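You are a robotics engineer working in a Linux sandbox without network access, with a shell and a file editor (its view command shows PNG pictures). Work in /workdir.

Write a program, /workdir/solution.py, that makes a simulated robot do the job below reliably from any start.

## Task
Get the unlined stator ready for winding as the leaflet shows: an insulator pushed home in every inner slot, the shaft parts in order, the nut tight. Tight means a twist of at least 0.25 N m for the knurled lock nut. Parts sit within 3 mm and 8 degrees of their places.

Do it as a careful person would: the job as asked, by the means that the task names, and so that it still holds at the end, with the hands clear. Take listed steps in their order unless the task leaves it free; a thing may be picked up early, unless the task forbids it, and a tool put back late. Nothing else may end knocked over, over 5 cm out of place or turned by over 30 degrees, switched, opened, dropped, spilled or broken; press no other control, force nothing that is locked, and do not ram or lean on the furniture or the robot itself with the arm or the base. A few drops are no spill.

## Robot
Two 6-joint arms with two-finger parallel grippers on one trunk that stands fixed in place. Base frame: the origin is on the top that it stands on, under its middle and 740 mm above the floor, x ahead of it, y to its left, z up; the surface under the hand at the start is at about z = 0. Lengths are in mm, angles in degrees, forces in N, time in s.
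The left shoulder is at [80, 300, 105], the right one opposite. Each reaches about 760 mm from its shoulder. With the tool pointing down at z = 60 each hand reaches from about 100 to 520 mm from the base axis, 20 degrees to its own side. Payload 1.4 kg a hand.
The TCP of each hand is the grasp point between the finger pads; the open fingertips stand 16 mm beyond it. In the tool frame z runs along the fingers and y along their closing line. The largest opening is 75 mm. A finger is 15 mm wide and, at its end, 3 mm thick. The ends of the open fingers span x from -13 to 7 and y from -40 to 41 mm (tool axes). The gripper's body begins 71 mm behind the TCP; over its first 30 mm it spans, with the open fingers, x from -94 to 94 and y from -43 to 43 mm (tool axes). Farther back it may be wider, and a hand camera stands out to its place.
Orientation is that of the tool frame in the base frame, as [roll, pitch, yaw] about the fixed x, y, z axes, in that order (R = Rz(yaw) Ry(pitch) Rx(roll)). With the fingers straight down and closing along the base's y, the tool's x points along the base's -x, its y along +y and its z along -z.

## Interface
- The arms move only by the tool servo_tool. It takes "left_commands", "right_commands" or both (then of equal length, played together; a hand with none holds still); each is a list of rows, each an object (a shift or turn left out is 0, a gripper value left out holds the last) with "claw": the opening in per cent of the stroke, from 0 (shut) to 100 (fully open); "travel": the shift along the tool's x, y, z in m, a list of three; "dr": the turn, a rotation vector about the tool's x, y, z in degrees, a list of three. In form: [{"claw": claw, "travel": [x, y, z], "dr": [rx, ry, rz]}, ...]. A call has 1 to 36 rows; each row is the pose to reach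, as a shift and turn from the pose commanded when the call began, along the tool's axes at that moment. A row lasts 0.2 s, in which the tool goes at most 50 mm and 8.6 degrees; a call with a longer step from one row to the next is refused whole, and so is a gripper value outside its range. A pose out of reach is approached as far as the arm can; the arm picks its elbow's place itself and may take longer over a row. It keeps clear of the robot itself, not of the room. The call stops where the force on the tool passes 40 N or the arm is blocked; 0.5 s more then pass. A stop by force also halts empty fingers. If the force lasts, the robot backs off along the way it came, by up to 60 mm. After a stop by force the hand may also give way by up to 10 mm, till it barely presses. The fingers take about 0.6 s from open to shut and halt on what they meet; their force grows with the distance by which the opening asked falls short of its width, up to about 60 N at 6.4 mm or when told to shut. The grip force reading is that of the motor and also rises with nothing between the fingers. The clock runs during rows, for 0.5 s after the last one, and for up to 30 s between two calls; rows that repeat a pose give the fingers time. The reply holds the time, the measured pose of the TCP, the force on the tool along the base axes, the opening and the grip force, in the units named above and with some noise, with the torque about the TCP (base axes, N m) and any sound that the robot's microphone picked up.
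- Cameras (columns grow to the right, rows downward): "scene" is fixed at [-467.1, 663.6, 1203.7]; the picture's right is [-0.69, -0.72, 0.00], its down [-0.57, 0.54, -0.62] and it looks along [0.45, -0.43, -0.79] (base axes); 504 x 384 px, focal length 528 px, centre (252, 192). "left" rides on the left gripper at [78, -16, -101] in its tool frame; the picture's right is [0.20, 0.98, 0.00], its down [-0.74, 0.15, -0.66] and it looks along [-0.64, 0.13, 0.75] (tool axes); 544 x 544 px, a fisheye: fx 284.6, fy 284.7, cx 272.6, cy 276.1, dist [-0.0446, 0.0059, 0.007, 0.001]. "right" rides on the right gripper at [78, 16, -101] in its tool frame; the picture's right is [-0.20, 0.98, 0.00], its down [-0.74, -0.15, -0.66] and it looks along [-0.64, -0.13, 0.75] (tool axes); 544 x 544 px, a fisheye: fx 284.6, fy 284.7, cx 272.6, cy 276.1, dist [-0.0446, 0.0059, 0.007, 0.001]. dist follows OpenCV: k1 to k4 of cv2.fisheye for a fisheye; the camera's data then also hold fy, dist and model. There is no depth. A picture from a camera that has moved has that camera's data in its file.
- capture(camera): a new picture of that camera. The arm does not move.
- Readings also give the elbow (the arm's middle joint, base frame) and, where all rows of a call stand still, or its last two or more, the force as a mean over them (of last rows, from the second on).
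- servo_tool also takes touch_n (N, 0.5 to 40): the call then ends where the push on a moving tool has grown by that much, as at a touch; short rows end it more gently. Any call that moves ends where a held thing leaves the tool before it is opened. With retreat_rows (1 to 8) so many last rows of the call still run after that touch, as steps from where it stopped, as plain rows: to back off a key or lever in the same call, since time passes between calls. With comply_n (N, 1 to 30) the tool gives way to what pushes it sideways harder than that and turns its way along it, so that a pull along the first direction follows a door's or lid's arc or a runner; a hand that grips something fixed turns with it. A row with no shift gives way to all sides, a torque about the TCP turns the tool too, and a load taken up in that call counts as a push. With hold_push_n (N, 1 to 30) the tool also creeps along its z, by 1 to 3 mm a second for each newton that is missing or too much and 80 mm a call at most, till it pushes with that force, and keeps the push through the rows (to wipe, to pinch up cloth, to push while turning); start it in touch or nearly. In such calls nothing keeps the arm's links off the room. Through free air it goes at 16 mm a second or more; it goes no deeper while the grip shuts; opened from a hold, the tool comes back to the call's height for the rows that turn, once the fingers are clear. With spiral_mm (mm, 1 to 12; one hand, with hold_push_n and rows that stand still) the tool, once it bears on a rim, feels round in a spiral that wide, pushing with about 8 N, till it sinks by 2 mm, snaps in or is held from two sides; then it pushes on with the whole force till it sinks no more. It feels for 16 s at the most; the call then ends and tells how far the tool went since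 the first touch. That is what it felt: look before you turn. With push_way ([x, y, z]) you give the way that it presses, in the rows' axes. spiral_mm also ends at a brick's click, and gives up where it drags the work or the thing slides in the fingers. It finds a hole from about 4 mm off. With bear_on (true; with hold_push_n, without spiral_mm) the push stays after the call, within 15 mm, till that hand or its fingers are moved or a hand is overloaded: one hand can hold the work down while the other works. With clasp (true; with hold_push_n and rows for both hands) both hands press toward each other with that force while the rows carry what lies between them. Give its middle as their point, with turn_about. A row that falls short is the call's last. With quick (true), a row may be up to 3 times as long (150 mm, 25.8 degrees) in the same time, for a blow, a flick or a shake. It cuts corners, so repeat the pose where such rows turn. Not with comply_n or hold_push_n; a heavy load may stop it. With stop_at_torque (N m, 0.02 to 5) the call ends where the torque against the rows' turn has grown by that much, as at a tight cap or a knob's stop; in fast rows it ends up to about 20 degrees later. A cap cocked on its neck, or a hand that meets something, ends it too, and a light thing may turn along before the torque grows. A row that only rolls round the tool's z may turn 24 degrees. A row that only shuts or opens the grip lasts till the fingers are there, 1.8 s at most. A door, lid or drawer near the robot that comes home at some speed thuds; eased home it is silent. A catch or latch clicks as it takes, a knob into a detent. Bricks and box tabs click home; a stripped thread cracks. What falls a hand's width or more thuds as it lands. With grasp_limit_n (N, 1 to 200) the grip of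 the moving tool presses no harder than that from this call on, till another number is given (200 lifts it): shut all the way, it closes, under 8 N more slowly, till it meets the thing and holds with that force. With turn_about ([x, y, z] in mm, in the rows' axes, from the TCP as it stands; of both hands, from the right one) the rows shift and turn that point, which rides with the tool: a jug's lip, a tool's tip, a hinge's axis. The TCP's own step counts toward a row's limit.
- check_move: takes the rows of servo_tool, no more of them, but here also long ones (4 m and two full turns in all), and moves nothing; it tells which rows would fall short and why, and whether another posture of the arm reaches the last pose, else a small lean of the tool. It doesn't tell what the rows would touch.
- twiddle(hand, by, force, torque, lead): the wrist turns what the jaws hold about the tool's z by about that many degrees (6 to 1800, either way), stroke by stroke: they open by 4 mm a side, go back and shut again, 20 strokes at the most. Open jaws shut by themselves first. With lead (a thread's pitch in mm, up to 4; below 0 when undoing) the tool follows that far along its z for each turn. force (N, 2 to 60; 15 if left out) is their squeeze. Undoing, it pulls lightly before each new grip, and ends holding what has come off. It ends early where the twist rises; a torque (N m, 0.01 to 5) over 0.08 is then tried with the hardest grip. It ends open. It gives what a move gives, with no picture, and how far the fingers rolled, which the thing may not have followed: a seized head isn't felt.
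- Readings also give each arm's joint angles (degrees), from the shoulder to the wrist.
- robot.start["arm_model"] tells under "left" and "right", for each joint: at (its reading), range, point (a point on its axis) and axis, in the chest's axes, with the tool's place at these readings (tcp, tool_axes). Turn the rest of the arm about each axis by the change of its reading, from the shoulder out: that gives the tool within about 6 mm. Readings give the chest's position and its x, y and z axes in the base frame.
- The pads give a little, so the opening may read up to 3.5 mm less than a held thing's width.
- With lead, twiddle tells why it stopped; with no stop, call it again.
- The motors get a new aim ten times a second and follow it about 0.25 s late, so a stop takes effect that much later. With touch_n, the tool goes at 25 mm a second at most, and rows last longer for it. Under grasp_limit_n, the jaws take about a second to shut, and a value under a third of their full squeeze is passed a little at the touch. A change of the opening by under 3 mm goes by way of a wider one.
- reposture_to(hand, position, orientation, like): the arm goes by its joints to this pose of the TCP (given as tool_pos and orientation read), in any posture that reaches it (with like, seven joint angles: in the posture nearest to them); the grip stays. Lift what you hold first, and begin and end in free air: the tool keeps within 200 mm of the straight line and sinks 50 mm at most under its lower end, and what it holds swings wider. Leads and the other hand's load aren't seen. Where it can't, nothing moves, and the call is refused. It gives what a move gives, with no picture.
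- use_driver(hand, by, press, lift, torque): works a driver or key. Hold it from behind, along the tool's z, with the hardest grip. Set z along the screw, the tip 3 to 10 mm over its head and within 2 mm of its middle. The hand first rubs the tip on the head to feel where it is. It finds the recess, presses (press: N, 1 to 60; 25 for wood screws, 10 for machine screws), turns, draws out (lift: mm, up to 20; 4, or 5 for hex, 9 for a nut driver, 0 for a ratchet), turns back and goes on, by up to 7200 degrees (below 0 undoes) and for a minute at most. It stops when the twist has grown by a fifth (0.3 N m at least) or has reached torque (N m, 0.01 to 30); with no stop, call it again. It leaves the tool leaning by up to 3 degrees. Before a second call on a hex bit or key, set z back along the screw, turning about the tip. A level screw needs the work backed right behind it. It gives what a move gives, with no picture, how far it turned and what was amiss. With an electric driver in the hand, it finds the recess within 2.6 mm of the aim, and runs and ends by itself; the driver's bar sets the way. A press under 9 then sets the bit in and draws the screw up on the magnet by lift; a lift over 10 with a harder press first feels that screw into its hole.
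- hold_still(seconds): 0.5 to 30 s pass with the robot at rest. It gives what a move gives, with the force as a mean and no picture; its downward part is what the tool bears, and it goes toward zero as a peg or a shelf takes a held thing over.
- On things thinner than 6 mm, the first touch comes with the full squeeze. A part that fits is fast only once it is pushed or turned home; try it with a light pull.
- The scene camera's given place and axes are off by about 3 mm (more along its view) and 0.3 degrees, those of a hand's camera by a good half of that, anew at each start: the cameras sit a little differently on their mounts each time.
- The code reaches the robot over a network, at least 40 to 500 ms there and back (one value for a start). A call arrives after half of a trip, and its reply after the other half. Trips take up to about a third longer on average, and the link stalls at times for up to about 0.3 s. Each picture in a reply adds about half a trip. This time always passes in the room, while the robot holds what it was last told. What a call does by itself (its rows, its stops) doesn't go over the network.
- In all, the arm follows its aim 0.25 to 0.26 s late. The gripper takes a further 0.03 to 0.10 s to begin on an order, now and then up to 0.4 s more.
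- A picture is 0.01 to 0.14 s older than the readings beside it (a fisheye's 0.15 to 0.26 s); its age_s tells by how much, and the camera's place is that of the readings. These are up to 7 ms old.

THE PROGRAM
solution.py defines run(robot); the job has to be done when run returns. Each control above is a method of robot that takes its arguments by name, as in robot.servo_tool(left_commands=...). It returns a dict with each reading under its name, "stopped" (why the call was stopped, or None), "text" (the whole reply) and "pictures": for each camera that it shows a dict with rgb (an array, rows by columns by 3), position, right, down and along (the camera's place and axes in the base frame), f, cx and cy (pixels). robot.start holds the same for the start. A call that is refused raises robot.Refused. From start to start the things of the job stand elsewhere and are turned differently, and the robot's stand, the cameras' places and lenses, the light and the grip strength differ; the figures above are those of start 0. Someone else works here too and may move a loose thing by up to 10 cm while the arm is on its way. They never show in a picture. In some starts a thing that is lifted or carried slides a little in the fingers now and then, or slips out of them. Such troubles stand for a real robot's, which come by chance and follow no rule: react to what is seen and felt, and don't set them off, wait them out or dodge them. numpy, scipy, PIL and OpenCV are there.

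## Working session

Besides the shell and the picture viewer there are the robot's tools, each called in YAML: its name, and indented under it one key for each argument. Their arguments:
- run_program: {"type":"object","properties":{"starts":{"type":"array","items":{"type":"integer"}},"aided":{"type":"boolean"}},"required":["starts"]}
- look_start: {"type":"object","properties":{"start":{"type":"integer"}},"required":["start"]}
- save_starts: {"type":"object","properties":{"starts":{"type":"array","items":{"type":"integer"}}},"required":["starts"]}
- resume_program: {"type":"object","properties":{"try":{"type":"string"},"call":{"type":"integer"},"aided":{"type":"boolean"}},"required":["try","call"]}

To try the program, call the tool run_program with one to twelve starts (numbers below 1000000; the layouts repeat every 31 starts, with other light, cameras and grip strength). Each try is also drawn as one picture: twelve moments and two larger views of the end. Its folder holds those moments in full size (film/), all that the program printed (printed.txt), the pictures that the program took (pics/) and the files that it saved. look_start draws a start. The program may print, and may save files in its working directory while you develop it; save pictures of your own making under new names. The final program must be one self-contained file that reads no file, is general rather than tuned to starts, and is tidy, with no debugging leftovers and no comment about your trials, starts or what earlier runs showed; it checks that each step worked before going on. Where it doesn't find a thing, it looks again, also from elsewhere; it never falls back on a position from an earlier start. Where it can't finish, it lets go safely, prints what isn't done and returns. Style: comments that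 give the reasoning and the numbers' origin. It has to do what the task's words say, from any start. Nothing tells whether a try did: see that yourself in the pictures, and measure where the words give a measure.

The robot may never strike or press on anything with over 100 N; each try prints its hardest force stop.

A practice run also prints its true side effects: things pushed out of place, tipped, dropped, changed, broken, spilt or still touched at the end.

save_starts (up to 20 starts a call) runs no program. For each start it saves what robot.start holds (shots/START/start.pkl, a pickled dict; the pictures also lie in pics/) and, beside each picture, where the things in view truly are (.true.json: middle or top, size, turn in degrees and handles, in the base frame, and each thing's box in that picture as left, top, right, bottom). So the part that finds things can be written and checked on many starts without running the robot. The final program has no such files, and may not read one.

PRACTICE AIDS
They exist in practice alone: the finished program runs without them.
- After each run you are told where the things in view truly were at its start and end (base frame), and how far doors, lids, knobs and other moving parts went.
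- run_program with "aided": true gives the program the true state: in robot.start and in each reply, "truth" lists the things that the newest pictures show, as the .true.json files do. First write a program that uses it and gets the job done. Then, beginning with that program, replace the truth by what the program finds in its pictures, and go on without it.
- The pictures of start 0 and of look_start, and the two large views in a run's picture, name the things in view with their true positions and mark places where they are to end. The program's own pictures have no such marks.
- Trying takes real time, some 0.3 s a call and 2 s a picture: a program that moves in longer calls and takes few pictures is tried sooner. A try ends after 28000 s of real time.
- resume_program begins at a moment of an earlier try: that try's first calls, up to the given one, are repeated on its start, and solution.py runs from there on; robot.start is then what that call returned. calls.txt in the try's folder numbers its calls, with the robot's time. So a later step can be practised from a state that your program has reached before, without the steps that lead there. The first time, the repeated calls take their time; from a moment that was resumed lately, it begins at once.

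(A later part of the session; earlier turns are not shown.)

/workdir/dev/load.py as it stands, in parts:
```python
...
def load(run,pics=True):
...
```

```bash
cd /workdir && cat src/c_vision.py src/d_parts.py
```

```text
# ------------------------------------------------------------------ vision

class View:
    """A hand-camera picture, with the best estimate of where the camera stood."""

    def __init__(self, picture, arm, stance):
        self.rgb, self.arm, self.stance, self.opening = picture["rgb"], arm, stance, arm.opening
        self.focal = np.array([picture["f"], picture["fy"]])
        self.centre = np.array([picture["cx"], picture["cy"]])
        self.lens = picture["dist"]
        self.pose = stance.camera(arm.errors)
        self.eyelets = None            # (indices, pixels) once the stator is found in it

    def bend(self, t):
        k, s = self.lens, t * t
        return 1 + s * (k[0] + s * (k[1] + s * (k[2] + s * k[3])))

    def pixels(self, points, pose=None):
        X = (pose or self.pose).into(points)
        r = np.hypot(X[..., 0], X[..., 1]) + 1e-9
        t = np.minimum(np.arctan2(r, X[..., 2]), 1.5)
        return X[..., :2] * (t * self.bend(t) / r)[..., None] * self.focal + self.centre

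    def rays(self, pixels):
        x = (np.asarray(pixels, float) - self.centre) / self.focal
        t = d = np.linalg.norm(x, axis=-1) + 1e-9
        for _ in range(6):
            t = d / self.bend(t)
        return np.concatenate([x * (np.sin(t) / d)[..., None], np.cos(t)[..., None]], -1) @ self.pose.R.T

    def ground(self, pixels, z):
        """Where these pixels' rays meet the level z."""
        d = self.rays(pixels)
        return self.pose.p + d * ((z - self.pose.p[2]) / np.minimum(d[..., 2], -1e-3))[..., None]

    def shows(self, points):
        """Which points lie in the picture and clear of the hand."""
        uv = self.pixels(points)
        return (np.linalg.norm(uv - self.centre, axis=-1) < 292) & (abs(uv - 272).max(-1) < 270) & (uv[..., 1] < 225)

    def sample(self, image, points):
        uv = self.pixels(points).astype(np.float32)
        flat = uv.reshape(-1, uv.shape[-2], 2) if uv.ndim > 1 else uv.reshape(1, 1, 2)
        return cv2.remap(image, flat, None, cv2.INTER_LINEAR).reshape(uv.shape[:-1] + image.shape[2:])

    def patch(self, image, middle, half, step):
        """The level square round middle, as if seen from straight above (x across, y down)."""
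        return self.sample(image, middle + grid(half, step))

    def whiteness(self):
        """Log of the weakest colour: high only on white things, and free of the exposure."""
        return np.log(self.rgb.min(2).astype(np.float32) + 20)


def grid(half, step):
    a = np.arange(-round(half / step), round(half / step) + 1) * step
    x, y = np.meshgrid(a, a)
    return np.stack([x, y, 0 * x], -1)


def summit(score):
    """The best score and its offset in cells from the middle; no offset if it is on the border."""
    i, j = np.unravel_index(score.argmax(), score.shape)
    if not (0 < i < score.shape[0] - 1 and 0 < j < score.shape[1] - 1):
        return float(score[i, j]), None
    return float(score[i, j]), np.array([j + vertex(*score[i, j - 1:j + 2]) - (score.shape[1] - 1) / 2,
                                         i + vertex(*score[i - 1:i + 2, j]) - (score.shape[0] - 1) / 2, 0])


def vertex(a, b, c):
    """Place of the top of the parabola through three evenly spaced values."""
    return 0.5 * (c - a) / (2 * b - a - c + 1e-9)


def correlate(image, template, mask):
    """Normalised correlation under a mask, damped where the picture is nearly flat."""
    mask = (mask / mask.sum()).astype(np.float32)
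    template = template - (template * mask).sum()
    kernel = (template * mask / math.sqrt((template ** 2 * mask).sum())).astype(np.float32)
    image = image - np.float32(image.mean())
    mean = cv2.matchTemplate(image, mask, cv2.TM_CCORR)
    spread = cv2.matchTemplate(image * image, mask, cv2.TM_CCORR) - mean ** 2
    return cv2.matchTemplate(image, kernel, cv2.TM_CCORR) / np.sqrt(np.maximum(spread, 0) + 0.05 ** 2)


def eyelet_score(image, step):
    r = np.linalg.norm(grid(8.0, step), axis=-1)
    return correlate(image, np.exp(-0.5 * ((r - EYELET_RADIUS) / 0.9) ** 2), (r > 2.7) & (r <= 8.0))


def fit_camera(view, stator, indices, pixels):
    """Move the view's pose so that the eyelets fall on their pixels; gives each one's miss."""
    start, points = view.pose, stator.out(EYELETS[indices])
    fit = least_squares(lambda x: (view.pixels(points, start.nudged(x)) - pixels).ravel(),
                        np.zeros(6), loss="cauchy", f_scale=0.3)
    view.pose = start.nudged(fit.x)
    return np.linalg.norm(fit.fun.reshape(-1, 2), axis=1)


def lock_on_stator(view, stator, reaches=(5.0, 1.5)):
    """Fix the camera's pose from the eyelets, given a pose good to a few millimetres."""
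    white, start, step = view.whiteness(), view.pose, 0.4
    for reach in reaches:
        indices, pixels = [], []
        for k, point in enumerate(stator.out(EYELETS)):
            score, offset = summit(eyelet_score(view.patch(white, point, 8.0 + reach, step), step))
            if score > 0.55 and offset is not None:
                indices.append(k)
                pixels.append(view.pixels(point + offset * step))
        if len(indices) < 6:
            view.pose = start
            return False
        indices, pixels = np.array(indices), np.array(pixels)
        good = fit_camera(view, stator, indices, pixels) < 0.5
    if good.sum() < max(6, 0.65 * len(good)):
        view.pose = start
        return False
    view.eyelets = indices[good], pixels[good]
    fit_camera(view, stator, *view.eyelets)
    return True


def search_stator(view, near=None):
    """Find the circle of 14 eyelets with no good prior. Gives the stator's pose as this view has it.

    If near is given, that pose is kept and the view's pose is fitted to it instead.
    """
    step, half = 1.25, 250.0 if near is None else 150.0
    middle = view.ground([272, 130], EYELET_Z) if near is None else near.p + EYELET_Z * UP
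    score = eyelet_score(view.patch(view.whiteness(), middle, half, step), step)
    rows, cols = np.nonzero((score > 0.55) & (score >= cv2.dilate(score, np.ones((9, 9)))))
    if len(rows) < 8:
        return None
    spots = middle[0] + 1j * middle[1] + (cols + 1j * rows - (len(score) - 1) / 2 * (1 + 1j)) * step
    centres = (middle + grid(half - 60, 4.0)).reshape(-1, 3) @ [1, 1j, 0]
    d = (spots[None] - centres[:, None]).astype(np.complex64)
    votes = (np.exp(-((abs(d) - EYELET_CIRCLE) / 9) ** 2 + 1j * SLOTS * np.angle(d))).sum(1)
    best = abs(votes).argmax()
    if abs(votes[best]) < 4.5:
        return None
    yaw = math.degrees(np.angle(votes[best])) / SLOTS
    if near is not None:
        yaw = heading(near.R[:, 0]) + wrap(yaw - heading(near.R[:, 0]), SLOT_STEP)
    stator = Pose([centres[best].real, centres[best].imag, 0], rot_z(yaw))
    # An arm that is not yet calibrated sees the circle as an ellipse, so match it affinely.
    model, guess = np.c_[EYELETS[:, :2], np.ones(SLOTS)], stator.out(EYELETS) @ [1, 1j, 0]
    for reach in (10, 7, 4):
        gaps = abs(guess[:, None] - spots[None])
        indices = np.nonzero(gaps.min(1) < reach)[0]
        if len(indices) < 8:
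            return None
        found = spots[gaps.argmin(1)[indices]]
        guess = model @ np.linalg.lstsq(model[indices], found, rcond=None)[0]
    pixels = view.pixels(np.c_[found.real, found.imag, np.full(len(found), EYELET_Z)])
    start = view.pose
    if near is not None:
        view.pose, stator = near * stator.inv() * view.pose, near
    fit_camera(view, stator, indices, pixels)
    if lock_on_stator(view, stator, (3.0, 1.5)) and len(view.eyelets[0]) >= 8 \
            and view.pose.apart(start)[1] < 12:
        return stator
    view.pose, view.eyelets = start, None
    return None


# ------------------------------------------------------- parts in pictures

def trace(view, pose, corners, count):
    """Points spread evenly round the outline of a convex body, with outward normals in the picture."""
    uv = view.pixels(pose.out(corners))
    loop = cv2.convexHull(uv.astype(np.float32), returnPoints=False)[:, 0]
    sides = uv[np.roll(loop, -1)] - uv[loop]
    lengths = np.linalg.norm(sides, axis=1) + 1e-9
    along = (np.arange(count) + 0.5) / count * lengths.sum()
    k = np.searchsorted(np.cumsum(lengths), along)
    share = 1 - (np.cumsum(lengths)[k] - along) / lengths[k]
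    normals = sides[:, ::-1] * [1, -1] / lengths[:, None]
    inside = lambda pixels: ((pixels[:, None] - uv[loop]) * normals).sum(2).max(1) < 0.3
    return corners[loop[k]] + share[:, None] * (corners[np.roll(loop, -1)[k]] - corners[loop[k]]), normals[k], inside


def outline(view, shape, pose):
    """The edges that a part shows in a view: points in its frame, and the way to the darker side."""
    traces = [trace(view, pose, solid, 48) for solid in shape.solids]
    points, normals = [], []
    for own in traces:
        shown = np.ones(48, bool)
        for other in traces:
            if other is not own:
                shown &= ~other[2](view.pixels(pose.out(own[0])))
        points.append(own[0][shown])
        normals.append(own[1][shown])
    sight = pose.into(view.pose.p) - shape.middle
    if abs(sight[2]) > 0.35 * norm(sight):
        bore, normal, _ = trace(view, pose, shape.bore + (shape.height if sight[2] > 0 else 0) * UP, 20)
        # Across the bore the camera sees the part's own wall; only the near edge borders on the floor.
        shown = (bore - shape.bore.mean(0))[:, :2] @ sight[:2] > (-1e9 if shape is INSULATOR else 0)
        points.append(bore[shown])
        normals.append(-normal[shown])
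    return np.concatenate(points), np.concatenate(normals)


class Edges:
    """How steeply a part's tint falls off, in the piece of a picture round a point."""

    def __init__(self, view, shape, point, blur, reach=20.0):
        scale = 1.25 * view.focal[0] / norm(point - view.pose.p)
        half = int(scale * (norm(np.ptp(shape.corners, axis=0)) / 2 + reach)) + 6
        middle = np.round(view.pixels(point))
        piece = cv2.getRectSubPix(view.rgb, (2 * half + 1,) * 2, tuple(np.clip(middle, 0, 543)))
        self.corner = np.clip(middle, 0, 543) - half
        tint = cv2.GaussianBlur(np.log(piece.astype(np.float32) + 12) @ np.float32(shape.tint), (0, 0), blur)
        slope = -np.dstack([cv2.Sobel(tint, -1, 1, 0), cv2.Sobel(tint, -1, 0, 1)]) / 8
        # An edge of full contrast counts for nearly 1, and a stronger one for little more.
        knee = 0.2 * shape.contrast / math.hypot(blur, 1.0)
        self.slope = slope / np.sqrt((slope ** 2).sum(2, keepdims=True) + knee ** 2)

    def score(self, pixels, normals):
        """The mean match of each row of outline pixels."""
        slope = cv2.remap(self.slope, (pixels - self.corner).astype(np.float32), None, cv2.INTER_LINEAR)
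        match = slope[..., 0] * normals[:, 0] + slope[..., 1] * normals[:, 1]
        return np.where(match > 0, match * np.sqrt(abs(match)), 0.3 * match).mean(1)


def open_outline(view, shape, pose):
    """The outline without what the hand or the picture's edge hides; None if that is too much of it."""
    points, normals = outline(view, shape, pose)
    shown = view.shows(pose.out(points))
    return (points[shown], normals[shown]) if shown.mean() > 0.5 else None


def refine(view, shape, pose, ways, pivot, steps=(1.5, 0.8, 0.8, 0.4, 0.4, 0.2, 0.1), cost=0.0):
    """Slide and turn a pose along these ways (rows of shift and turn about the pivot) to fit best.

    Each unit gone along a way takes cost times its square off the match.
    """
    edges, gone = Edges(view, shape, pose.out(shape.middle), 0.8), np.zeros(len(ways))
    tries = np.array(list(itertools.product((0, -1, 1), repeat=len(ways))))
    moved = lambda x: Pose(pivot).nudged(x @ ways) * Pose(-pivot) * pose
    for number, step in enumerate(steps):
        if number % 3 == 0:
            shown = open_outline(view, shape, moved(gone))
            if shown is None:
                return 0.0, pose
            base = view.pixels(moved(gone).out(shown[0]))
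            slopes = np.array([view.pixels(moved(gone + e).out(shown[0])) - base for e in np.eye(len(ways))])
            origin = gone
        options = gone + step * tries
        scores = edges.score(base + np.tensordot(options - origin, slopes, 1), shown[1])
        best = (scores - cost * (options ** 2).sum(1)).argmax()
        gone = options[best]
    return float(scores[best]), moved(gone)


def settle_on_floor(view, shape, pose):
    """Refine the place and the turn of a part that rests on something level."""
    ways = np.array([[1, 0, 0, 0, 0, 0], [0, 1, 0, 0, 0, 0], [0, 0, 0, 0, 0, 4.0]])
    round_ = shape is not INSULATOR and pose.R[2, 2] > 0.9
    return refine(view, shape, pose, ways[:2] if round_ else ways, pose.out(shape.middle))


def best_match(view, shape, poses, reach):
    """Try these poses, each shifted level by up to reach. Gives the best one's match and pose."""
    edges, found = Edges(view, shape, poses[0].out(shape.middle), 1.2, reach + 8), []
    shifts = grid(reach, min(1.5, max(1.0, reach / 7))).reshape(-1, 3)
    for pose in poses:
        shown = open_outline(view, shape, pose)
        if shown is not None:
            middle = pose.out(shape.middle)
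            slides = view.pixels(middle + shifts) - view.pixels(middle)
            scores = edges.score(view.pixels(pose.out(shown[0]))[None] + slides[:, None], shown[1])
            found.append((scores.max(), pose.moved(shifts[scores.argmax()])))
    found.sort(key=lambda f: -f[0])
    return max([settle_on_floor(view, shape, pose) for score, pose in found[:4] if score > 0.8 * found[0][0]],
               key=lambda f: f[0], default=(0.0, poses[0]))


def rest_poses(view, shape, pixel, floor, rests):
    """The ways in which a part whose middle shows at this pixel may rest on that floor."""
    poses = []
    for R in rests:
        height = shape.resting(R, shape.middle, floor).out(shape.middle)[2]
        span = 360 if shape is INSULATOR else 180 if R[2, 2] < 0.9 else 1
        poses += [shape.resting(rot_z(yaw) @ R, view.ground(pixel, height), floor) for yaw in range(0, span, 15)]
    return poses
```

```bash
cd /workdir && cat src/e_arm.py src/f_calibrate.py
```

```text
# -------------------------------------------------------------------- arms

# Friction holds a moving joint this far behind its command (measured from the readings).
FRICTION_LAG = np.array([0.25, 0.6, 0.5, 0.45, 0.5, 0.4])
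# What may be wrong with an arm's readings, and by how much as a rule: joint offsets, play
# in the gears, sag per N m of weight, and the camera's seat (mm, degrees).
OFFSET, PLAY, SAG, SEAT = slice(0, 6), slice(6, 12), slice(12, 18), slice(18, 24)
USUAL_ERROR = np.r_[np.zeros(6), np.full(6, 0.15), np.zeros(12)]
ERROR_SPREAD = np.r_[np.full(6, 2.0), np.full(6, 0.1), np.full(6, 0.1), np.full(3, 1.5), np.full(3, 0.2)]
LINK_WEIGHTS = np.array([14.0, 10.0, 4.5, 4.0, 8.0])        # N, rough: the sag factors absorb the scale


def weight_torques(side, q):
    """The torque of the arm's own weight on each joint, in N m."""
    tool, points, axes = chain(side, q)
    middles = np.r_[(points[1:4] + points[2:5]) / 2, points[4] + np.outer([20, 80], tool.R[:, 2])]
    levers = np.array([LINK_WEIGHTS[max(j - 1, 0):] @ (middles[max(j - 1, 0):] - points[j]) for j in range(6)])
    return (axes[:, 1] * levers[:, 0] - axes[:, 0] * levers[:, 1]) / 1000


class Stance:
    """An arm's joint readings, with the way that each joint last went."""

    def __init__(self, side, q, way):
        self.side, self.q, self.way, self.torques = side, q, way.copy(), weight_torques(side, q)

    def angles(self, errors):
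        return self.q + errors[OFFSET] - errors[PLAY] * self.way + errors[SAG] * self.torques

    def camera(self, errors):
        return forward(self.side, self.angles(errors)) * seated_camera(self.side, errors)


def seated_camera(side, errors):
    return camera_mount(side).nudged(errors[SEAT])


class Arm:
    """Moves one arm in true coordinates, making up for its reading errors and its friction."""

    def __init__(self, robot, name):
        self.robot, self.name, self.side = robot, name, 1 if name == "left" else -1
        self.errors = USUAL_ERROR.copy()
        self.way = np.zeros(6)
        self.read(robot.start)
        self.command = self.q.copy()       # as joint readings; the robot never reports it
        self.claw = 100.0

    def read(self, reply):
        value = lambda key: np.array(reply[f"{self.name}_{key}"], float)
        R = Rotation.from_euler("xyz", value("orientation"), degrees=True).as_matrix()
        q = inverse(self.side, Pose(value("tool_pos"), R))
        self.q = np.delete(value("joint angles"), 2) if q is None else q
        self.force, self.torque = value("ft_force"), value("wrist_torque")
        self.opening, self.reply = float(value("grip_width")), reply

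    @property
    def angles(self):
        return Stance(self.side, self.q, self.way).angles(self.errors)

    @property
    def tool(self):
        return forward(self.side, self.angles)

    def solve(self, pose):
        return inverse(self.side, pose)

    def reading_for(self, angles):
        """What the motors read at these true angles, the play aside."""
        return angles - self.errors[OFFSET] - self.errors[SAG] * weight_torques(self.side, angles)

    def room(self, angles):
        return -180.0 if angles is None else joint_room(angles - self.errors[OFFSET])

    def look(self):
        picture = self.robot.capture(camera=self.name)["pictures"][self.name]
        u, _, v = np.linalg.svd(np.array([picture[k] for k in ("right", "down", "along")]).T)
        q = inverse(self.side, Pose(picture["position"], u @ v) * camera_mount(self.side).inv())
        self.q = self.q if q is None else q
        return View(picture, self, Stance(self.side, self.q, self.way))

    def send(self, commands, **options):
        """Play these joint commands as rows. Gives False if the robot ended a call early."""
        for first in range(0, len(commands), 36):
            origin, rows = forward(self.side, self.command).inv(), []
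            for command in commands[first:first + 36]:
                step = origin * forward(self.side, command)
                rows.append({"travel": (step.p / 1000).tolist(), "dr": to_rotvec(step.R).tolist(),
                             "claw": self.claw})
            self.read(self.robot.servo_tool(**{f"{self.name}_commands": rows}, **options))
            self.command = command
            if self.reply["stopped"] or any("out of reach" in key for key in self.reply):
                self.resync()
                return False
        return True

    def resync(self):
        """After a stop the robot takes the pose that it has reached as its command."""
        self.command = self.q.copy()

    def follow(self, path, rest=0, trim=0.0, **options):
        """Go through these true joint angles, a row each, and rest for some rows at the last."""
        commands, turned = [], self.angles
        for angles in path:
            moved = abs(angles - turned) > 0.15
            self.way = np.where(moved, np.sign(angles - turned), self.way)
            turned = np.where(moved, angles, turned)
            command = self.reading_for(angles) + (FRICTION_LAG + self.errors[PLAY]) * self.way + trim
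            commands.append(np.clip(command, JOINT_LOW + 0.3, JOINT_HIGH - 0.3))
        return self.send(self.within_row_limits(commands) + commands[-1:] * rest, **options)

    def within_row_limits(self, commands):
        rows = [self.command]
        for command in commands:
            last = rows[-1]
            shift, turn = forward(self.side, last).apart(forward(self.side, command))
            count = max(1, math.ceil(shift / 44), math.ceil(turn / 8))
            rows += [last + (command - last) * (i + 1) / count for i in range(count)]
        return rows[1:]

    def line(self, start, goal, step):
        """Joint angles along a straight line of the tool, in steps of that many mm."""
        shift, turn = start.apart(goal)
        count = max(1, math.ceil(shift / step), math.ceil(turn / 7))
        return [self.solve(start.toward(goal, (i + 1) / count)) for i in range(count)]

    def grip(self, opening, rows=1, **options):
        self.claw = float(np.clip(opening / 0.75, 0, 100))
        return self.send([self.command] * rows, **options)


# ------------------------------------------------------------- calibration

def stator_frame(x):
    return Pose([x[0], x[1], 0.0], rot_z(x[2]))


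def pose_miss(a, b):
    return np.r_[a.p - b.p, to_rotvec(a.R @ b.R.T)]


class Sighting:
    """A view's camera pose in the stator's frame, and how far that is to be trusted."""

    def __init__(self, view, stator):
        self.arm, self.stance, self.pose = view.arm, view.stance, stator.inv() * view.pose
        points = stator.out(EYELETS[view.eyelets[0]])
        slope = np.array([(view.pixels(points, view.pose.nudged(0.01 * e)) - view.pixels(points)).ravel()
                          for e in np.eye(6)]).T / 0.01
        # An eyelet is found to about 0.12 px, and a joint is where its model says to 0.08 degrees.
        _, joints, axes = chain(self.stance.side, self.stance.q)
        wobble = 0.08 * np.c_[np.radians(np.cross(axes, view.pose.p - joints)), axes]
        spread = 0.12 ** 2 * np.linalg.inv(slope.T @ slope) + wobble.T @ wobble \
            + np.diag([0.2, 0.2, 0.2, 0.03, 0.03, 0.03]) ** 2
        self.weight = np.linalg.inv(np.linalg.cholesky(spread))


def calibrate(arms, stator, sightings):
    """Fit the arms' reading errors and the stator's place to all that the cameras saw."""
    def unpack(x):
        return stator_frame(x), dict(zip(arms, USUAL_ERROR + ERROR_SPREAD * x[3:].reshape(len(arms), -1)))

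    def misses(x):
        frame, errors = unpack(x)
        return np.concatenate([x[3:]] + [s.weight @ pose_miss(s.stance.camera(errors[s.arm]), frame * s.pose)
                                         for s in sightings])

    x = np.concatenate([stator.p[:2], [heading(stator.R[:, 0])]]
                       + [(arm.errors - USUAL_ERROR) / ERROR_SPREAD for arm in arms])
    fit = least_squares(misses, x, loss="soft_l1", f_scale=2.0, ftol=1e-4)
    stator, errors = unpack(fit.x)
    for arm in arms:
        arm.errors = errors[arm]
    return stator
```

```bash
cd /workdir && cat dev/hooks.py dev/common.py dev/exp8.py dev/exp9.py dev/off.py dev/load.py; cat tmp/v3.py
```

```text
# ---- development only ----
import pickle as _pickle, time as _time
np.set_printoptions(suppress=True, precision=2, linewidth=170)
class _Spy:
    def __init__(s, robot):
        s._r = robot; s.start = robot.start; s.Refused = robot.Refused; s.log = []; s.n = 0; s.f = open('log.pkl', 'wb'); s.tag = ''
        s._dump(dict(call='start', n=0, reply=s._strip(robot.start)))
    def _strip(s, r):
        r = dict(r)
        if 'pictures' in r: r['pictures'] = {c: dict(p, rgb=cv2.imencode('.jpg', p['rgb'][:, :, ::-1], [cv2.IMWRITE_JPEG_QUALITY, 98, cv2.IMWRITE_JPEG_SAMPLING_FACTOR, cv2.IMWRITE_JPEG_SAMPLING_FACTOR_444])[1]) for c, p in r['pictures'].items()}
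        return r
    def _dump(s, e): _pickle.dump(e, s.f); s.f.flush()
    def note(s, **kw): s._dump(dict(call='note', n=s.n, **kw))
    def __getattr__(s, name):
        f = getattr(s._r, name)
        def g(**kw):
            t = _time.time(); r = f(**kw); s.n += 1; s.last = r
            s._dump(dict(call=name, n=s.n, args=kw, reply=s._strip(r), real=_time.time() - t, tag=s.tag))
            return r
        return g
def tool_R(yaw, pitch=0, roll=0): return rot_z(yaw) @ rot_y(-pitch) @ rot_x(roll) @ DOWN
def bearing(arm, p): return heading(np.asarray(p) - shoulder(arm.side))
def jgo(arm, angles, rest=0, **kw):
    a0 = arm.angles; angles = np.array(angles, float)
    assert arm.room(angles) > 0, angles
    for n in range(1, 200):
        P = [forward(arm.side, a0 + (angles - a0) * i / n) for i in range(n + 1)]
        if all(a.apart(b)[0] < 40 and a.apart(b)[1] < 7.5 for a, b in zip(P, P[1:])): break
    return arm.follow([a0 + (angles - a0) * (i + 1) / n for i in range(n)], rest, **kw)
def lgo(arm, goal, step=30, rest=0, **kw):
    path = arm.line(arm.tool, goal, step)
    assert min(arm.room(a) for a in path) > 0, path
    return arm.follow(path, rest, **kw)
def say(arm, tag, goal=None):
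    t = arm.tool
    print(tag, 't', arm.reply['time'], 'p', t.p, *(('err', t.p - goal.p, to_rotvec(t.R @ goal.R.T)) if goal else ()), 'F', arm.force, 'w', arm.opening, 'c-q', arm.command - arm.q, arm.reply['stopped'] or '')
PARK = np.array([-25, -5, 88, 82, 90, 0.])
def raise_arms(arms):
    for a in arms:
        p = a.tool.p
        a.follow(a.line(a.tool, Pose([p[0] - 10, p[1], 148], DOWN), 30) + a.line(Pose([p[0] - 10, p[1], 148], DOWN), Pose([p[0] - 20, p[1], 205], tool_R(0, 18)), 30))
def stator_views(arm, stator):
    out = []
    for yaw, pitch, roll in ((0, 22, 0), (80, 20, 10), (-80, 20, -10), (0, 35, 0), (-60, 15, 10), (60, 15, -10)):
        b = bearing(arm, stator.p)
        R = rot_z(b) @ rot_y(-pitch) @ rot_x(roll) @ rot_z(yaw) @ DOWN
        for d in (135, 125, 115):
            P = Pose(stator.p + 80 * UP - R @ [35, 0, d], R)
            if arm.room(arm.solve(P)) > 1 and P.p[2] > 188: out.append(arm.solve(P)); break
    return out
def quick_cal(arms, use, centre):
    stator = None; S = []
    for a in use:
        for ang in stator_views(a, Pose(centre)):
            jgo(a, ang, 2); v = a.look(); st = search_stator(v, stator)
            if st is None: print('no stator'); continue
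            stator = st; S.append(Sighting(v, stator))
            if len(S) in (1, 3): stator = calibrate(arms, stator, S)
        jgo(a, PARK)
    stator = calibrate(arms, stator, S)
    print('stator', stator.p, heading(stator.R[:, 0]), len(S))
    for a in use: print(a.errors.reshape(4, 6))
    return stator, S
def fine(arm, goal, back, tol=0.5, tries=5, step=4, trim=0.0):
    trim = np.zeros(6) + trim
    for i in range(tries):
        above = goal.moved(back)
        a = arm.solve(above)
        pre = a + [1.0, 0, 0, 0, 1.5, 2.0]
        arm.follow(arm.line(arm.tool, above, 15)[:-1] + [pre, pre] + arm.line(above, goal, step), 2, trim=trim)
        e = arm.solve(goal) - arm.angles
        if VERB: print('  fine', i, arm.tool.p - goal.p, e)
        if norm(arm.tool.p - goal.p) < tol: break
        trim += e * (1 if i == 0 else 0.6)
    return trim
def restore(robot, run):
    arms = [Arm(robot, 'left'), Arm(robot, 'right')]
    E, p, R = _pickle.load(open(f'/workdir/runs/{run}/cal.pkl', 'rb'))
    for a, e in zip(arms, E): a.errors = e
    return arms, Pose(p, R)
def grasp_in_part(flip, lean, off=0, depth=3.5):
    R = rot_z(180 * flip + off) @ rot_y(-lean) @ DOWN
    return Pose([0, 0, 32 - depth] - R @ [-3, 0, 11], R)
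def truths(robot, near):
    e = robot.last
    return [(t['centre'], t['yaw'], t['tilt']) for t in e.get('truth', []) if norm(np.array(t['centre'][:2]) - near[:2]) < 25]
def brief(arm):
    print('   >>', ' | '.join(l for l in arm.reply['text'].split('\n') if not l.startswith(('left_', 'right_', 'chest', 'time', 'left joints', 'right joints'))))
STIFF = np.radians([80, 80, 80, 10, 10, 10.])
def give(arm, ang, point, F, M=(0, 0, 0)):
    _, P, A = chain(arm.side, ang)
    return (np.cross(A, (point - P) / 1000) @ F + A @ M) / STIFF
def pressed(arm, poses, G, forces, trim, rest=1):
    cmds = []; last = arm.angles
    for P, F in zip(poses, forces):
        ang = arm.solve(P * G); assert arm.room(ang) > 0, ang
        a = ang + give(arm, ang, P.out([-5, 0, 0]), np.array(F[:3], float), F[3:] if len(F) > 3 else (0, 0, 0))
        cmds.append(a)
    return arm.follow(cmds, rest, trim=trim)
VERB = False
def run(robot):
    robot = _Spy(robot)
    (L, R), stator = restore(robot, '009_start1'); L.claw = 0
    def look(tag):
        robot.tag = tag; v = L.look(); robot.note(tag=tag, cam=(v.pose.p, v.pose.R), tool=(L.tool.p, L.tool.R), op=L.opening); print('   truth', truths(robot, L.tool.p)); return v
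    G = grasp_in_part(0, 10)
    slot0 = stator * Pose([0, 0, 0], rot_z(SLOT_STEP / 2)) * Pose([50.1, 0, CORE_TOP - 1.0])
    def rel(): 
        P = slot0.inv() * L.tool * G.inv(); return np.r_[P.p, to_rotvec(P.R)]
    def tilted(slot, b, s, d):   # tip at s outward of its place, d under the face
        tip = np.array([-14.8, 0, 0]); Rr = rot_y(-b)
        return slot * Pose(tip + [s, 0, -d] - Rr @ tip, Rr)
    trim = 0
    for dx, dy, dyaw in [(-3,0,5),(-3,0,-7),(-3,0,-1)]:
        slot = slot0 * Pose([dx, dy, 0], rot_z(dyaw)); inw = -slot.R[:, 0]; b = 11
        lgo(L, (slot * G).moved(12 * UP), 6, trim=trim)
        trim = fine(L, tilted(slot, b, 6, -2) * G, 10 * UP, 0.8, 3, trim=trim); a = rel()
        pressed(L, [tilted(slot, b, 6, d) for d in (0, 2, 2.5)] + [tilted(slot, b, s, 3) for s in (4, 2, 0.5, 0.5)] + [tilted(slot, bb, 0.3, 3) for bb in (8, 5, 2, 0, 0)], G, [0 * UP, 0 * UP, -1 * UP] + [-1 * UP + f * inw for f in (0.3, 0.6, 1, 1.5)] + [-2 * UP + 1.0 * inw] * 5, trim); r3 = rel()
        print((dx, dy, dyaw), 'hover', a, '\n   up', r3)
        pressed(L, [tilted(slot * Pose([0, 0, 0], rot_z(y)), 0, 0, 6) for y in (0, 2, 4, 6, 4, 2, 0, -2, -4, -6, -4, -2, 0)], G, [-2 * UP] * 13, trim); print('   wiggle', rel())
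        pressed(L, [tilted(slot, 0, 0, d) for d in (8, 10)], G, [-1 * UP] * 4, trim); print('   down', rel()); look('down')
        if dyaw != -1: lgo(L, L.tool.moved(16 * UP), 4, trim=trim)
    pressed(L, [tilted(slot, 0, 0, 12)], G, [0 * UP], trim); print('   relax', rel())
    L.grip(22, 2); print(rel()); brief(L); look('released')
    lgo(L, L.tool.moved(25 * UP), 8, trim=trim, rest=2); look('above')
    L.grip(3, 2); print('n', robot.n)
    G = Pose([-7, 0, 32] - G.R @ [-1, 0, 16], G.R)
    trim = fine(L, tilted(slot, 0, 0, 6) * G, 10 * UP, 0.8, 3, trim=trim)
    for d, f in ((9, 0), (12, 0), (15, 0), (18, 0), (21, 0), (21, 2), (21, 4), (21, 7), (21, 10), (21, 15), (21, 20), (21, 0)):
        pressed(L, [tilted(slot, 0, 0, d)], G, [-f * UP], trim); print(d, f, rel(), L.force); brief(L)
        if f in (4, 20): look('push')
    lgo(L, L.tool.moved(25 * UP), 8, trim=trim, rest=2); L.grip(75, 2); look('above')
    for ang in stator_views(L, stator)[1:3]:
        jgo(L, ang, 2); look('far')
SURVEY = [(0,0,85,80,90,0),(40,0,85,80,90,0),(62,0,85,84,85,85),(25,10,75,84,85,85),(-15,10,75,84,85,85),(-55,10,75,84,85,85),
(-85,-12,96,84,90,-85),(-45,-12,96,84,90,-85),(-5,-12,96,84,90,-85),(35,-12,96,84,90,-85),(70,-12,96,84,90,-85),(15,-25,108,86,90,0),(-50,-10,92,84,90,0)]
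PARK = np.array([-60, -10, 92, 82, 90, 0.])
def sviews(arm, c):
    out = []; b = heading(c - shoulder(arm.side))
    for yaw, roll, least in ((-80,-10,20),(-60,12,15),(0,0,40),(0,0,18),(60,-12,15),(80,10,20)):
        for pitch, d in itertools.product(range(least, 61, 6), range(125, 300, 20)):
            R = rot_z(b) @ rot_y(-pitch) @ rot_x(roll) @ rot_z(yaw) @ DOWN
            P = Pose(c + 80 * UP - R @ [25, 0, d], R); q = arm.solve(P)
            if P.p[2] > 200 and arm.room(q) > 3 and d < 125 + 4 * (pitch - least + 1): out.append(q); break
    return out
def run(robot):
    robot = _Spy(robot)
    L, R = arms = [Arm(robot, 'left'), Arm(robot, 'right')]
    raise_arms(arms); jgo(R, PARK)
    stator = None; S = []
    def look(a, ang):
        nonlocal stator
        jgo(a, ang, 2); v = a.look(); robot.note(stance=(a.name, v.stance.q, v.stance.way), command=a.command)
        st = search_stator(v, stator)
        if st is not None: stator = st; S.append(Sighting(v, stator))
        return st is not None
    for a in arms:
        print(a.name, [int(look(a, np.array(q, float))) for q in SURVEY]); jgo(a, PARK)
    stator = calibrate(arms, stator, S)
    for a in arms:
        print(a.name, [int(look(a, q)) for q in sviews(a, stator.p)]); jgo(a, PARK)
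        stator = calibrate(arms, stator, S)
    print('stator', stator.p, heading(stator.R[:, 0]), len(S))
    _pickle.dump(([a.errors for a in arms], stator.p, stator.R), open('cal.pkl', 'wb'))
import glob, time, sys
for f in sorted(glob.glob('/workdir/src/*.py')) + ['/workdir/dev/load.py']: exec(compile(open(f).read(), f, 'exec'))
class FakeRobot:
    class Refused(Exception): pass
def rebuild(run):
    L = load(run); rb = FakeRobot(); rb.start = L[0]['reply']
    arms = [Arm(rb, 'left'), Arm(rb, 'right')]; by = {a.name: a for a in arms}
    E, p, R = pickle.load(open(run + '/cal.pkl', 'rb'))
    for a, e in zip(arms, E): a.errors = e
    stator = Pose(p, R); views = []; truth = {}
    for i, e in enumerate(L):
        for t in e.get('reply', {}).get('truth', []): truth[(t['name'], tuple(t['centre']))] = t
        if e['call'] == 'note' and 'stance' in e:
            n, q, way = e['stance']; a = by[n]
            v = View(L[i - 1]['reply']['pictures'][n], a, Stance(a.side, q, way)); v.truth = L[i - 1]['reply'].get('truth'); views.append(v)
    return arms, stator, views, list(truth.values())
RUNS = sorted(glob.glob('/workdir/runs/015_start*') + glob.glob('/workdir/runs/016_start*') + glob.glob('/workdir/runs/017_start*') + glob.glob('/workdir/runs/018_start*'), key=lambda r: int(r.split('start')[1]))
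KIND = {'slot i': INSULATOR, 'red hu': GUARD, 'brass ': SPACER, 'green ': PLATE, 'black ': COLLAR, 'knurle': NUT}
def kind(t): return KIND.get(t['name'][:6]) if t['size'][2] < 50 else None
def overlay(v, shape, pose, half=40, k=3, color=(255, 0, 255), base=None):
    u = np.round(v.pixels(pose.out(shape.middle))) if base is None else base
    im = cv2.resize(cv2.getRectSubPix(v.rgb, (2 * half + 1,) * 2, tuple(map(float, np.clip(u, 0, 543)))), None, fx=k, fy=k, interpolation=cv2.INTER_CUBIC)
    P, N = outline(v, shape, pose); ok = v.shows(pose.out(P))
    for p, o in zip((v.pixels(pose.out(P)) - u + half + 0.5) * k - 0.5, ok): cv2.circle(im, tuple(np.round(p).astype(int)), 1 if k > 2 else 0, color if o else (255, 255, 0), -1)
    return im
def put(im, s): cv2.putText(im, s, (2, 12), 0, 0.42, (255, 255, 0)); return im
import pickle,cv2,numpy as np,glob
np.set_printoptions(suppress=True, precision=2, linewidth=170)
def load(run,pics=True):
    if not isinstance(run,str): run=glob.glob('/workdir/runs/%03d_*'%run)[0]
    out=[];f=open(run+'/log.pkl','rb')
    while True:
        try: e=pickle.load(f)
        except EOFError: break
        if pics:
          for c,p in e.get('reply',{}).get('pictures',{}).items(): p['rgb']=np.ascontiguousarray(cv2.imdecode(p['rgb'],1)[:,:,::-1])
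        out.append(e)
    return out
def sheet(ims,cols,path='/workdir/tmp/a.png',scale=1,rgb=True):
    ims=[cv2.resize(i,None,fx=scale,fy=scale,interpolation=cv2.INTER_AREA if scale<1 else cv2.INTER_CUBIC) if scale!=1 else i for i in ims]
    ims=[np.dstack([i]*3) if i.ndim==2 else i for i in ims]
    H=max(i.shape[0] for i in ims);W=max(i.shape[1] for i in ims)
    ims=[np.pad(np.clip(i,0,255).astype(np.uint8),((0,H-i.shape[0]),(0,W-i.shape[1]),(0,0))) for i in ims]
    while len(ims)%cols: ims.append(ims[0]*0)
    im=np.vstack([np.hstack(ims[i:i+cols]) for i in range(0,len(ims),cols)])
    cv2.imwrite(path,im[:,:,::-1] if rgb else im)
exec(open('dev/off.py').read())
ims=[];obs={}
for run in RUNS:
    arms,stator,views,truth=rebuild(run)
    S=[Sighting(v,stator) for v in views if search_stator(v,stator) is not None]
    own={}
    for a in arms:
        a.errors=USUAL_ERROR.copy();own[a]=calibrate([a],stator,[s for s in S if s.arm is a])
    t0=time.time();O=[];n=0
    for v in views:
        v.pose=v.stance.camera(v.arm.errors)
        for t in truth:
            sh=kind(t);c=np.array(t['centre']);d=c-v.pose.p
            if sh is None or norm(d)>420 or -d[2]<0.6*norm(d) or not v.shows(c): continue
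            floor=t['foot_top_z'][0]
            if t['tilt']<5: poses=[sh.resting(rot_z(t['yaw']),c,floor)]
            else: poses=rest_poses(v,sh,v.pixels(c),floor,sh.rests[1:4])
            sc,P=best_match(v,sh,poses,20);n+=1
            O.append((v.arm.name,v.stance.q,v.stance.way,t,sc,v.pixels(P.out(sh.middle)),P.out(sh.middle)-c,wrap(heading(P.R[:,0])-t['yaw']),(v.focal,v.centre,v.lens)))
            if n%17==0 or (t['tilt']>5 and n%3==0): ims.append(put(overlay(v,sh,P,30,3),'%.2f'%sc))
    obs[run]=(O,[(s.arm.name,s.stance.q,s.stance.way,s.pose.p,s.pose.R,s.weight) for s in S],stator.p)
    print(run[-10:],n,'%.1fs'%(time.time()-t0),*[(a.name,np.median([o[6][:2] for o in O if o[0]==a.name and o[4]>0.55],0)) for a in arms],{sh.name[:5]:np.round(np.percentile([o[4] for o in O if kind(o[3]) is sh] or [0],[25,50,90]),2).tolist() for sh in KIND.values()})
pickle.dump(obs,open('tmp/obs.pkl','wb'))
sheet(ims[:60],10)
```

View /workdir/start0/pics/000_scene.png

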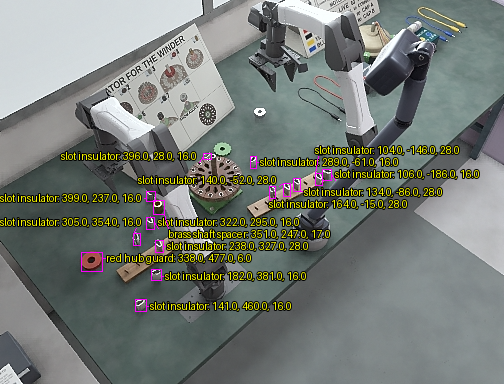

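```bash
cd /workdir && python3 -c "
import pickle,json
s=pickle.load(open('shots/0/start.pkl','rb'))
print(s.keys())
print(s['arm_model'])
for k in (4,6,7,8):
    s=pickle.load(open(f'shots/{k}/start.pkl','rb'))
    print(k,s['chest position'],s['arm_model']['left'][0] if isinstance(s['arm_model']['left'],list) else str(s['arm_model']['left'])[:300])
"; ls shots/0 shots/0/pics; python3 -c "
import json
d=json.load(open('/workdir/shots/0/pics/000_scene.true.json'))
print(d if isinstance(d,dict) else d[:3])" | head -c 1500
```

```text
dict_keys(['stopped', 'text', 'time', 'left_tool_pos', 'left_orientation', 'left_ft_force', 'left_wrist_torque', 'left_grip_width', 'left_grip_force', 'left_joint angles', 'left_elbow', 'right_tool_pos', 'right_orientation', 'right_ft_force', 'right_wrist_torque', 'right_grip_width', 'right_grip_force', 'right_joint angles', 'right_elbow', 'chest position', 'chest axes', 'pictures', 'arm_model'])
{'left': {'at': [0.45, 25.13, 0.0, 74.95, 80.34, 89.29, 0.55], 'range': [[-148.0, 173.0], [-88.0, 118.0], [0.0, 0.0], [2.0, 175.0], [-88.0, 88.0], [2.0, 178.0], [-118.0, 118.0]], 'point': [[60.0, 300.0, -40.9], [80.0, 299.8, 0.0], [80.0, 299.8, 0.0], [192.1, 298.9, 239.0], [443.8, 297.0, 255.2], [482.8, 296.7, 180.9], [443.0, 296.6, 145.9]], 'axis': [[0.0, 0.0, -1.0], [0.0078, 1.0, 0.0], [0.0, 0.0, 0.0], [0.0078, 1.0, 0.0], [0.0078, 1.0, 0.0], [0.9999, -0.0078, -0.0074], [0.0075, 0.0124, 0.9999]], 'slides': [False, False, False, False, False, False, False], 'tcp': [398.1, 294.9, 15.2], 'tool_axes': [[-1.0, -0.0018, 0.0075], [-0.0019, 0.9999, -0.0124], [-0.0075, -0.0124, -0.9999]]}, 'right': {'at': [0.51, 25.4, 0.0, 73.6, 81.77, 89.28, 0.71], 'range': [[-148.0, 173.0], [-88.0, 118.0], [0.0, 0.0], [2.0, 175.0], [-88.0, 88.0], [2.0, 178.0], [-118.0, 118.0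]], 'point': [[60.0, -300.0, -40.9], [80.0, -299.8, 0.0], [80.0, -299.8, 0.0], [193.2, -298.8, 238.5], [444.6, -296.6, 259.4], [483.1, -296.3, 184.9], [443.1, -296.2, 150.2]], 'axis': [[0.0, 0.0, 1.0], [-0.0088, 1.0, 0.0], [0.0, 0.0, 0.0], [-0.0088, 1.0, 0.0], [-0.0088, 1.0, 0.0], [-0.9999, -0.0088, 0.0135], [-0.0136, 0.0124, -0.9998]], 'slides': [False, False, False, False, False, False, False], 'tcp': [397.3, -294.4, 19.8], 'tool_axes': [[-0.9999, 0.0035, 0.0137], [0.0037, 0.9999, 0.0124], [-0.0136, 0.0124, -0.9998]]}}
4 [-0.0, -0.1, 104.9] {'at': [0.51, 25.13, 0.0, 74.21, 80.89, 89.37, 0.6], 'range': [[-148.0, 173.0], [-88.0, 118.0], [0.0, 0.0], [2.0, 175.0], [-88.0, 88.0], [2.0, 178.0], [-118.0, 118.0]], 'point': [[60.0, 300.0, -40.9], [80.0, 299.8, 0.0], [80.0, 299.8, 0.0], [192.1, 298.8, 239.0], [443.6, 296.5, 258.5], [482.8, 296.2
6 [-0.1, 0.0, 105.1] {'at': [0.49, 25.1, 0.0, 75.06, 81.33, 89.27, 0.72], 'range': [[-148.0, 173.0], [-88.0, 118.0], [0.0, 0.0], [2.0, 175.0], [-88.0, 88.0], [2.0, 178.0], [-118.0, 118.0]], 'point': [[60.0, 300.0, -40.9], [80.0, 299.8, 0.0], [80.0, 299.8, 0.0], [192.0, 298.8, 239.1], [443.7, 296.7, 255.0], [481.3, 296.4
7 [0.0, -0.2, 105.2] {'at': [0.53, 25.12, 0.0, 74.77, 80.4, 89.41, 0.73], 'range': [[-148.0, 173.0], [-88.0, 118.0], [0.0, 0.0], [2.0, 175.0], [-88.0, 88.0], [2.0, 178.0], [-118.0, 118.0]], 'point': [[60.0, 300.0, -40.9], [80.0, 299.8, 0.0], [80.0, 299.8, 0.0], [192.1, 298.7, 239.1], [443.7, 296.4, 256.1], [482.9, 296.1
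8 [0.1, 0.0, 105.0] {'at': [0.54, 24.99, 0.0, 77.87, 78.94, 89.52, 0.58], 'range': [[-148.0, 173.0], [-88.0, 118.0], [0.0, 0.0], [2.0, 175.0], [-88.0, 88.0], [2.0, 178.0], [-118.0, 118.0]], 'point': [[60.0, 300.0, -40.9], [80.0, 299.8, 0.0], [80.0, 299.8, 0.0], [191.5, 298.7, 239.3], [443.7, 296.4, 243.3], [480.9, 296.
shots/0:
pics
start.pkl

shots/0/pics:
000_left.json
000_left.png
000_left.true.json
000_right.json
000_right.png
000_right.true.json
000_scene.json
000_scene.png
000_scene.true.json
{'time_s': 0.0, 'things': [{'name': 'slot insulator', 'centre': [141.0, 460.0, 16.0], 'size': [23.0, 15.0, 32.0], 'yaw': 78.0, 'tilt': 0, 'foot_top_z': [0.0, 32.0], 'box': [135, 299, 146, 311]}, {'name': 'slot insulator', 'centre': [182.0, 381.0, 16.0], 'size': [23.0, 15.0, 32.0], 'yaw': -119.0, 'tilt': 0, 'foot_top_z': [0.0, 32.0], 'box': [151, 269, 161, 280]}, {'name': 'slot insulator', 'centre': [305.0, 354.0, 16.0], 'size': [23.0, 15.0, 32.0], 'yaw': 147.0, 'tilt': 0, 'foot_top_z': [0.0, 32.0], 'box': [133, 233, 140, 245]}, {'name': 'slot insulator', 'centre': [238.0, 327.0, 28.0], 'size': [23.0, 15.0, 32.0], 'yaw': -4.0, 'tilt': 0, 'foot_top_z': [12.0, 44.0], 'box': [155, 240, 163, 252]}, {'name': 'slot insulator', 'centre': [322.0, 295.0, 16.0], 'size': [23.0, 15.0, 32.0], 'yaw': -4.0, 'tilt': 0, 'foot_top_z': [0.0, 32.0], 'box': [146, 217, 154, 229]}, {'name': 'slot insulator', 'centre': [234.0, 259.0, 28.0], 'size': [23.0, 15.0, 32.0], 'yaw': -4.0, 'tilt': 0, 'foot_top_z': [12.0, 44.0]}, {'name': 'slot insulator', 'centre': [399.0, 237.0, 16.0], 'size': [23.0, 15.0, 32.0], 'yaw': -169.0, 'tilt': 0, 'foot_top_z': [0.0, 32.0], 'box': [146, 191, 155, 201]}, {'name': 'slot insulator', 'centre': [396.0, 28.0, 16.0], 'size': [23.0, 15.0, 32.0], 'yaw': 84.0, 'tilt': 0, 'foot_top_z':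 [0.0, 32.0], 'box': [203, 153, 211, 159]}, {'name': 'slot insulator', 'centre': [289.0, -61.0, 16.0], 'size': [23.0, 15.0, 32.0], 'yaw': -75.0, 'tilt': 0, 'foot_top_z': [0.0, 32.0], 'box': [250, 
```

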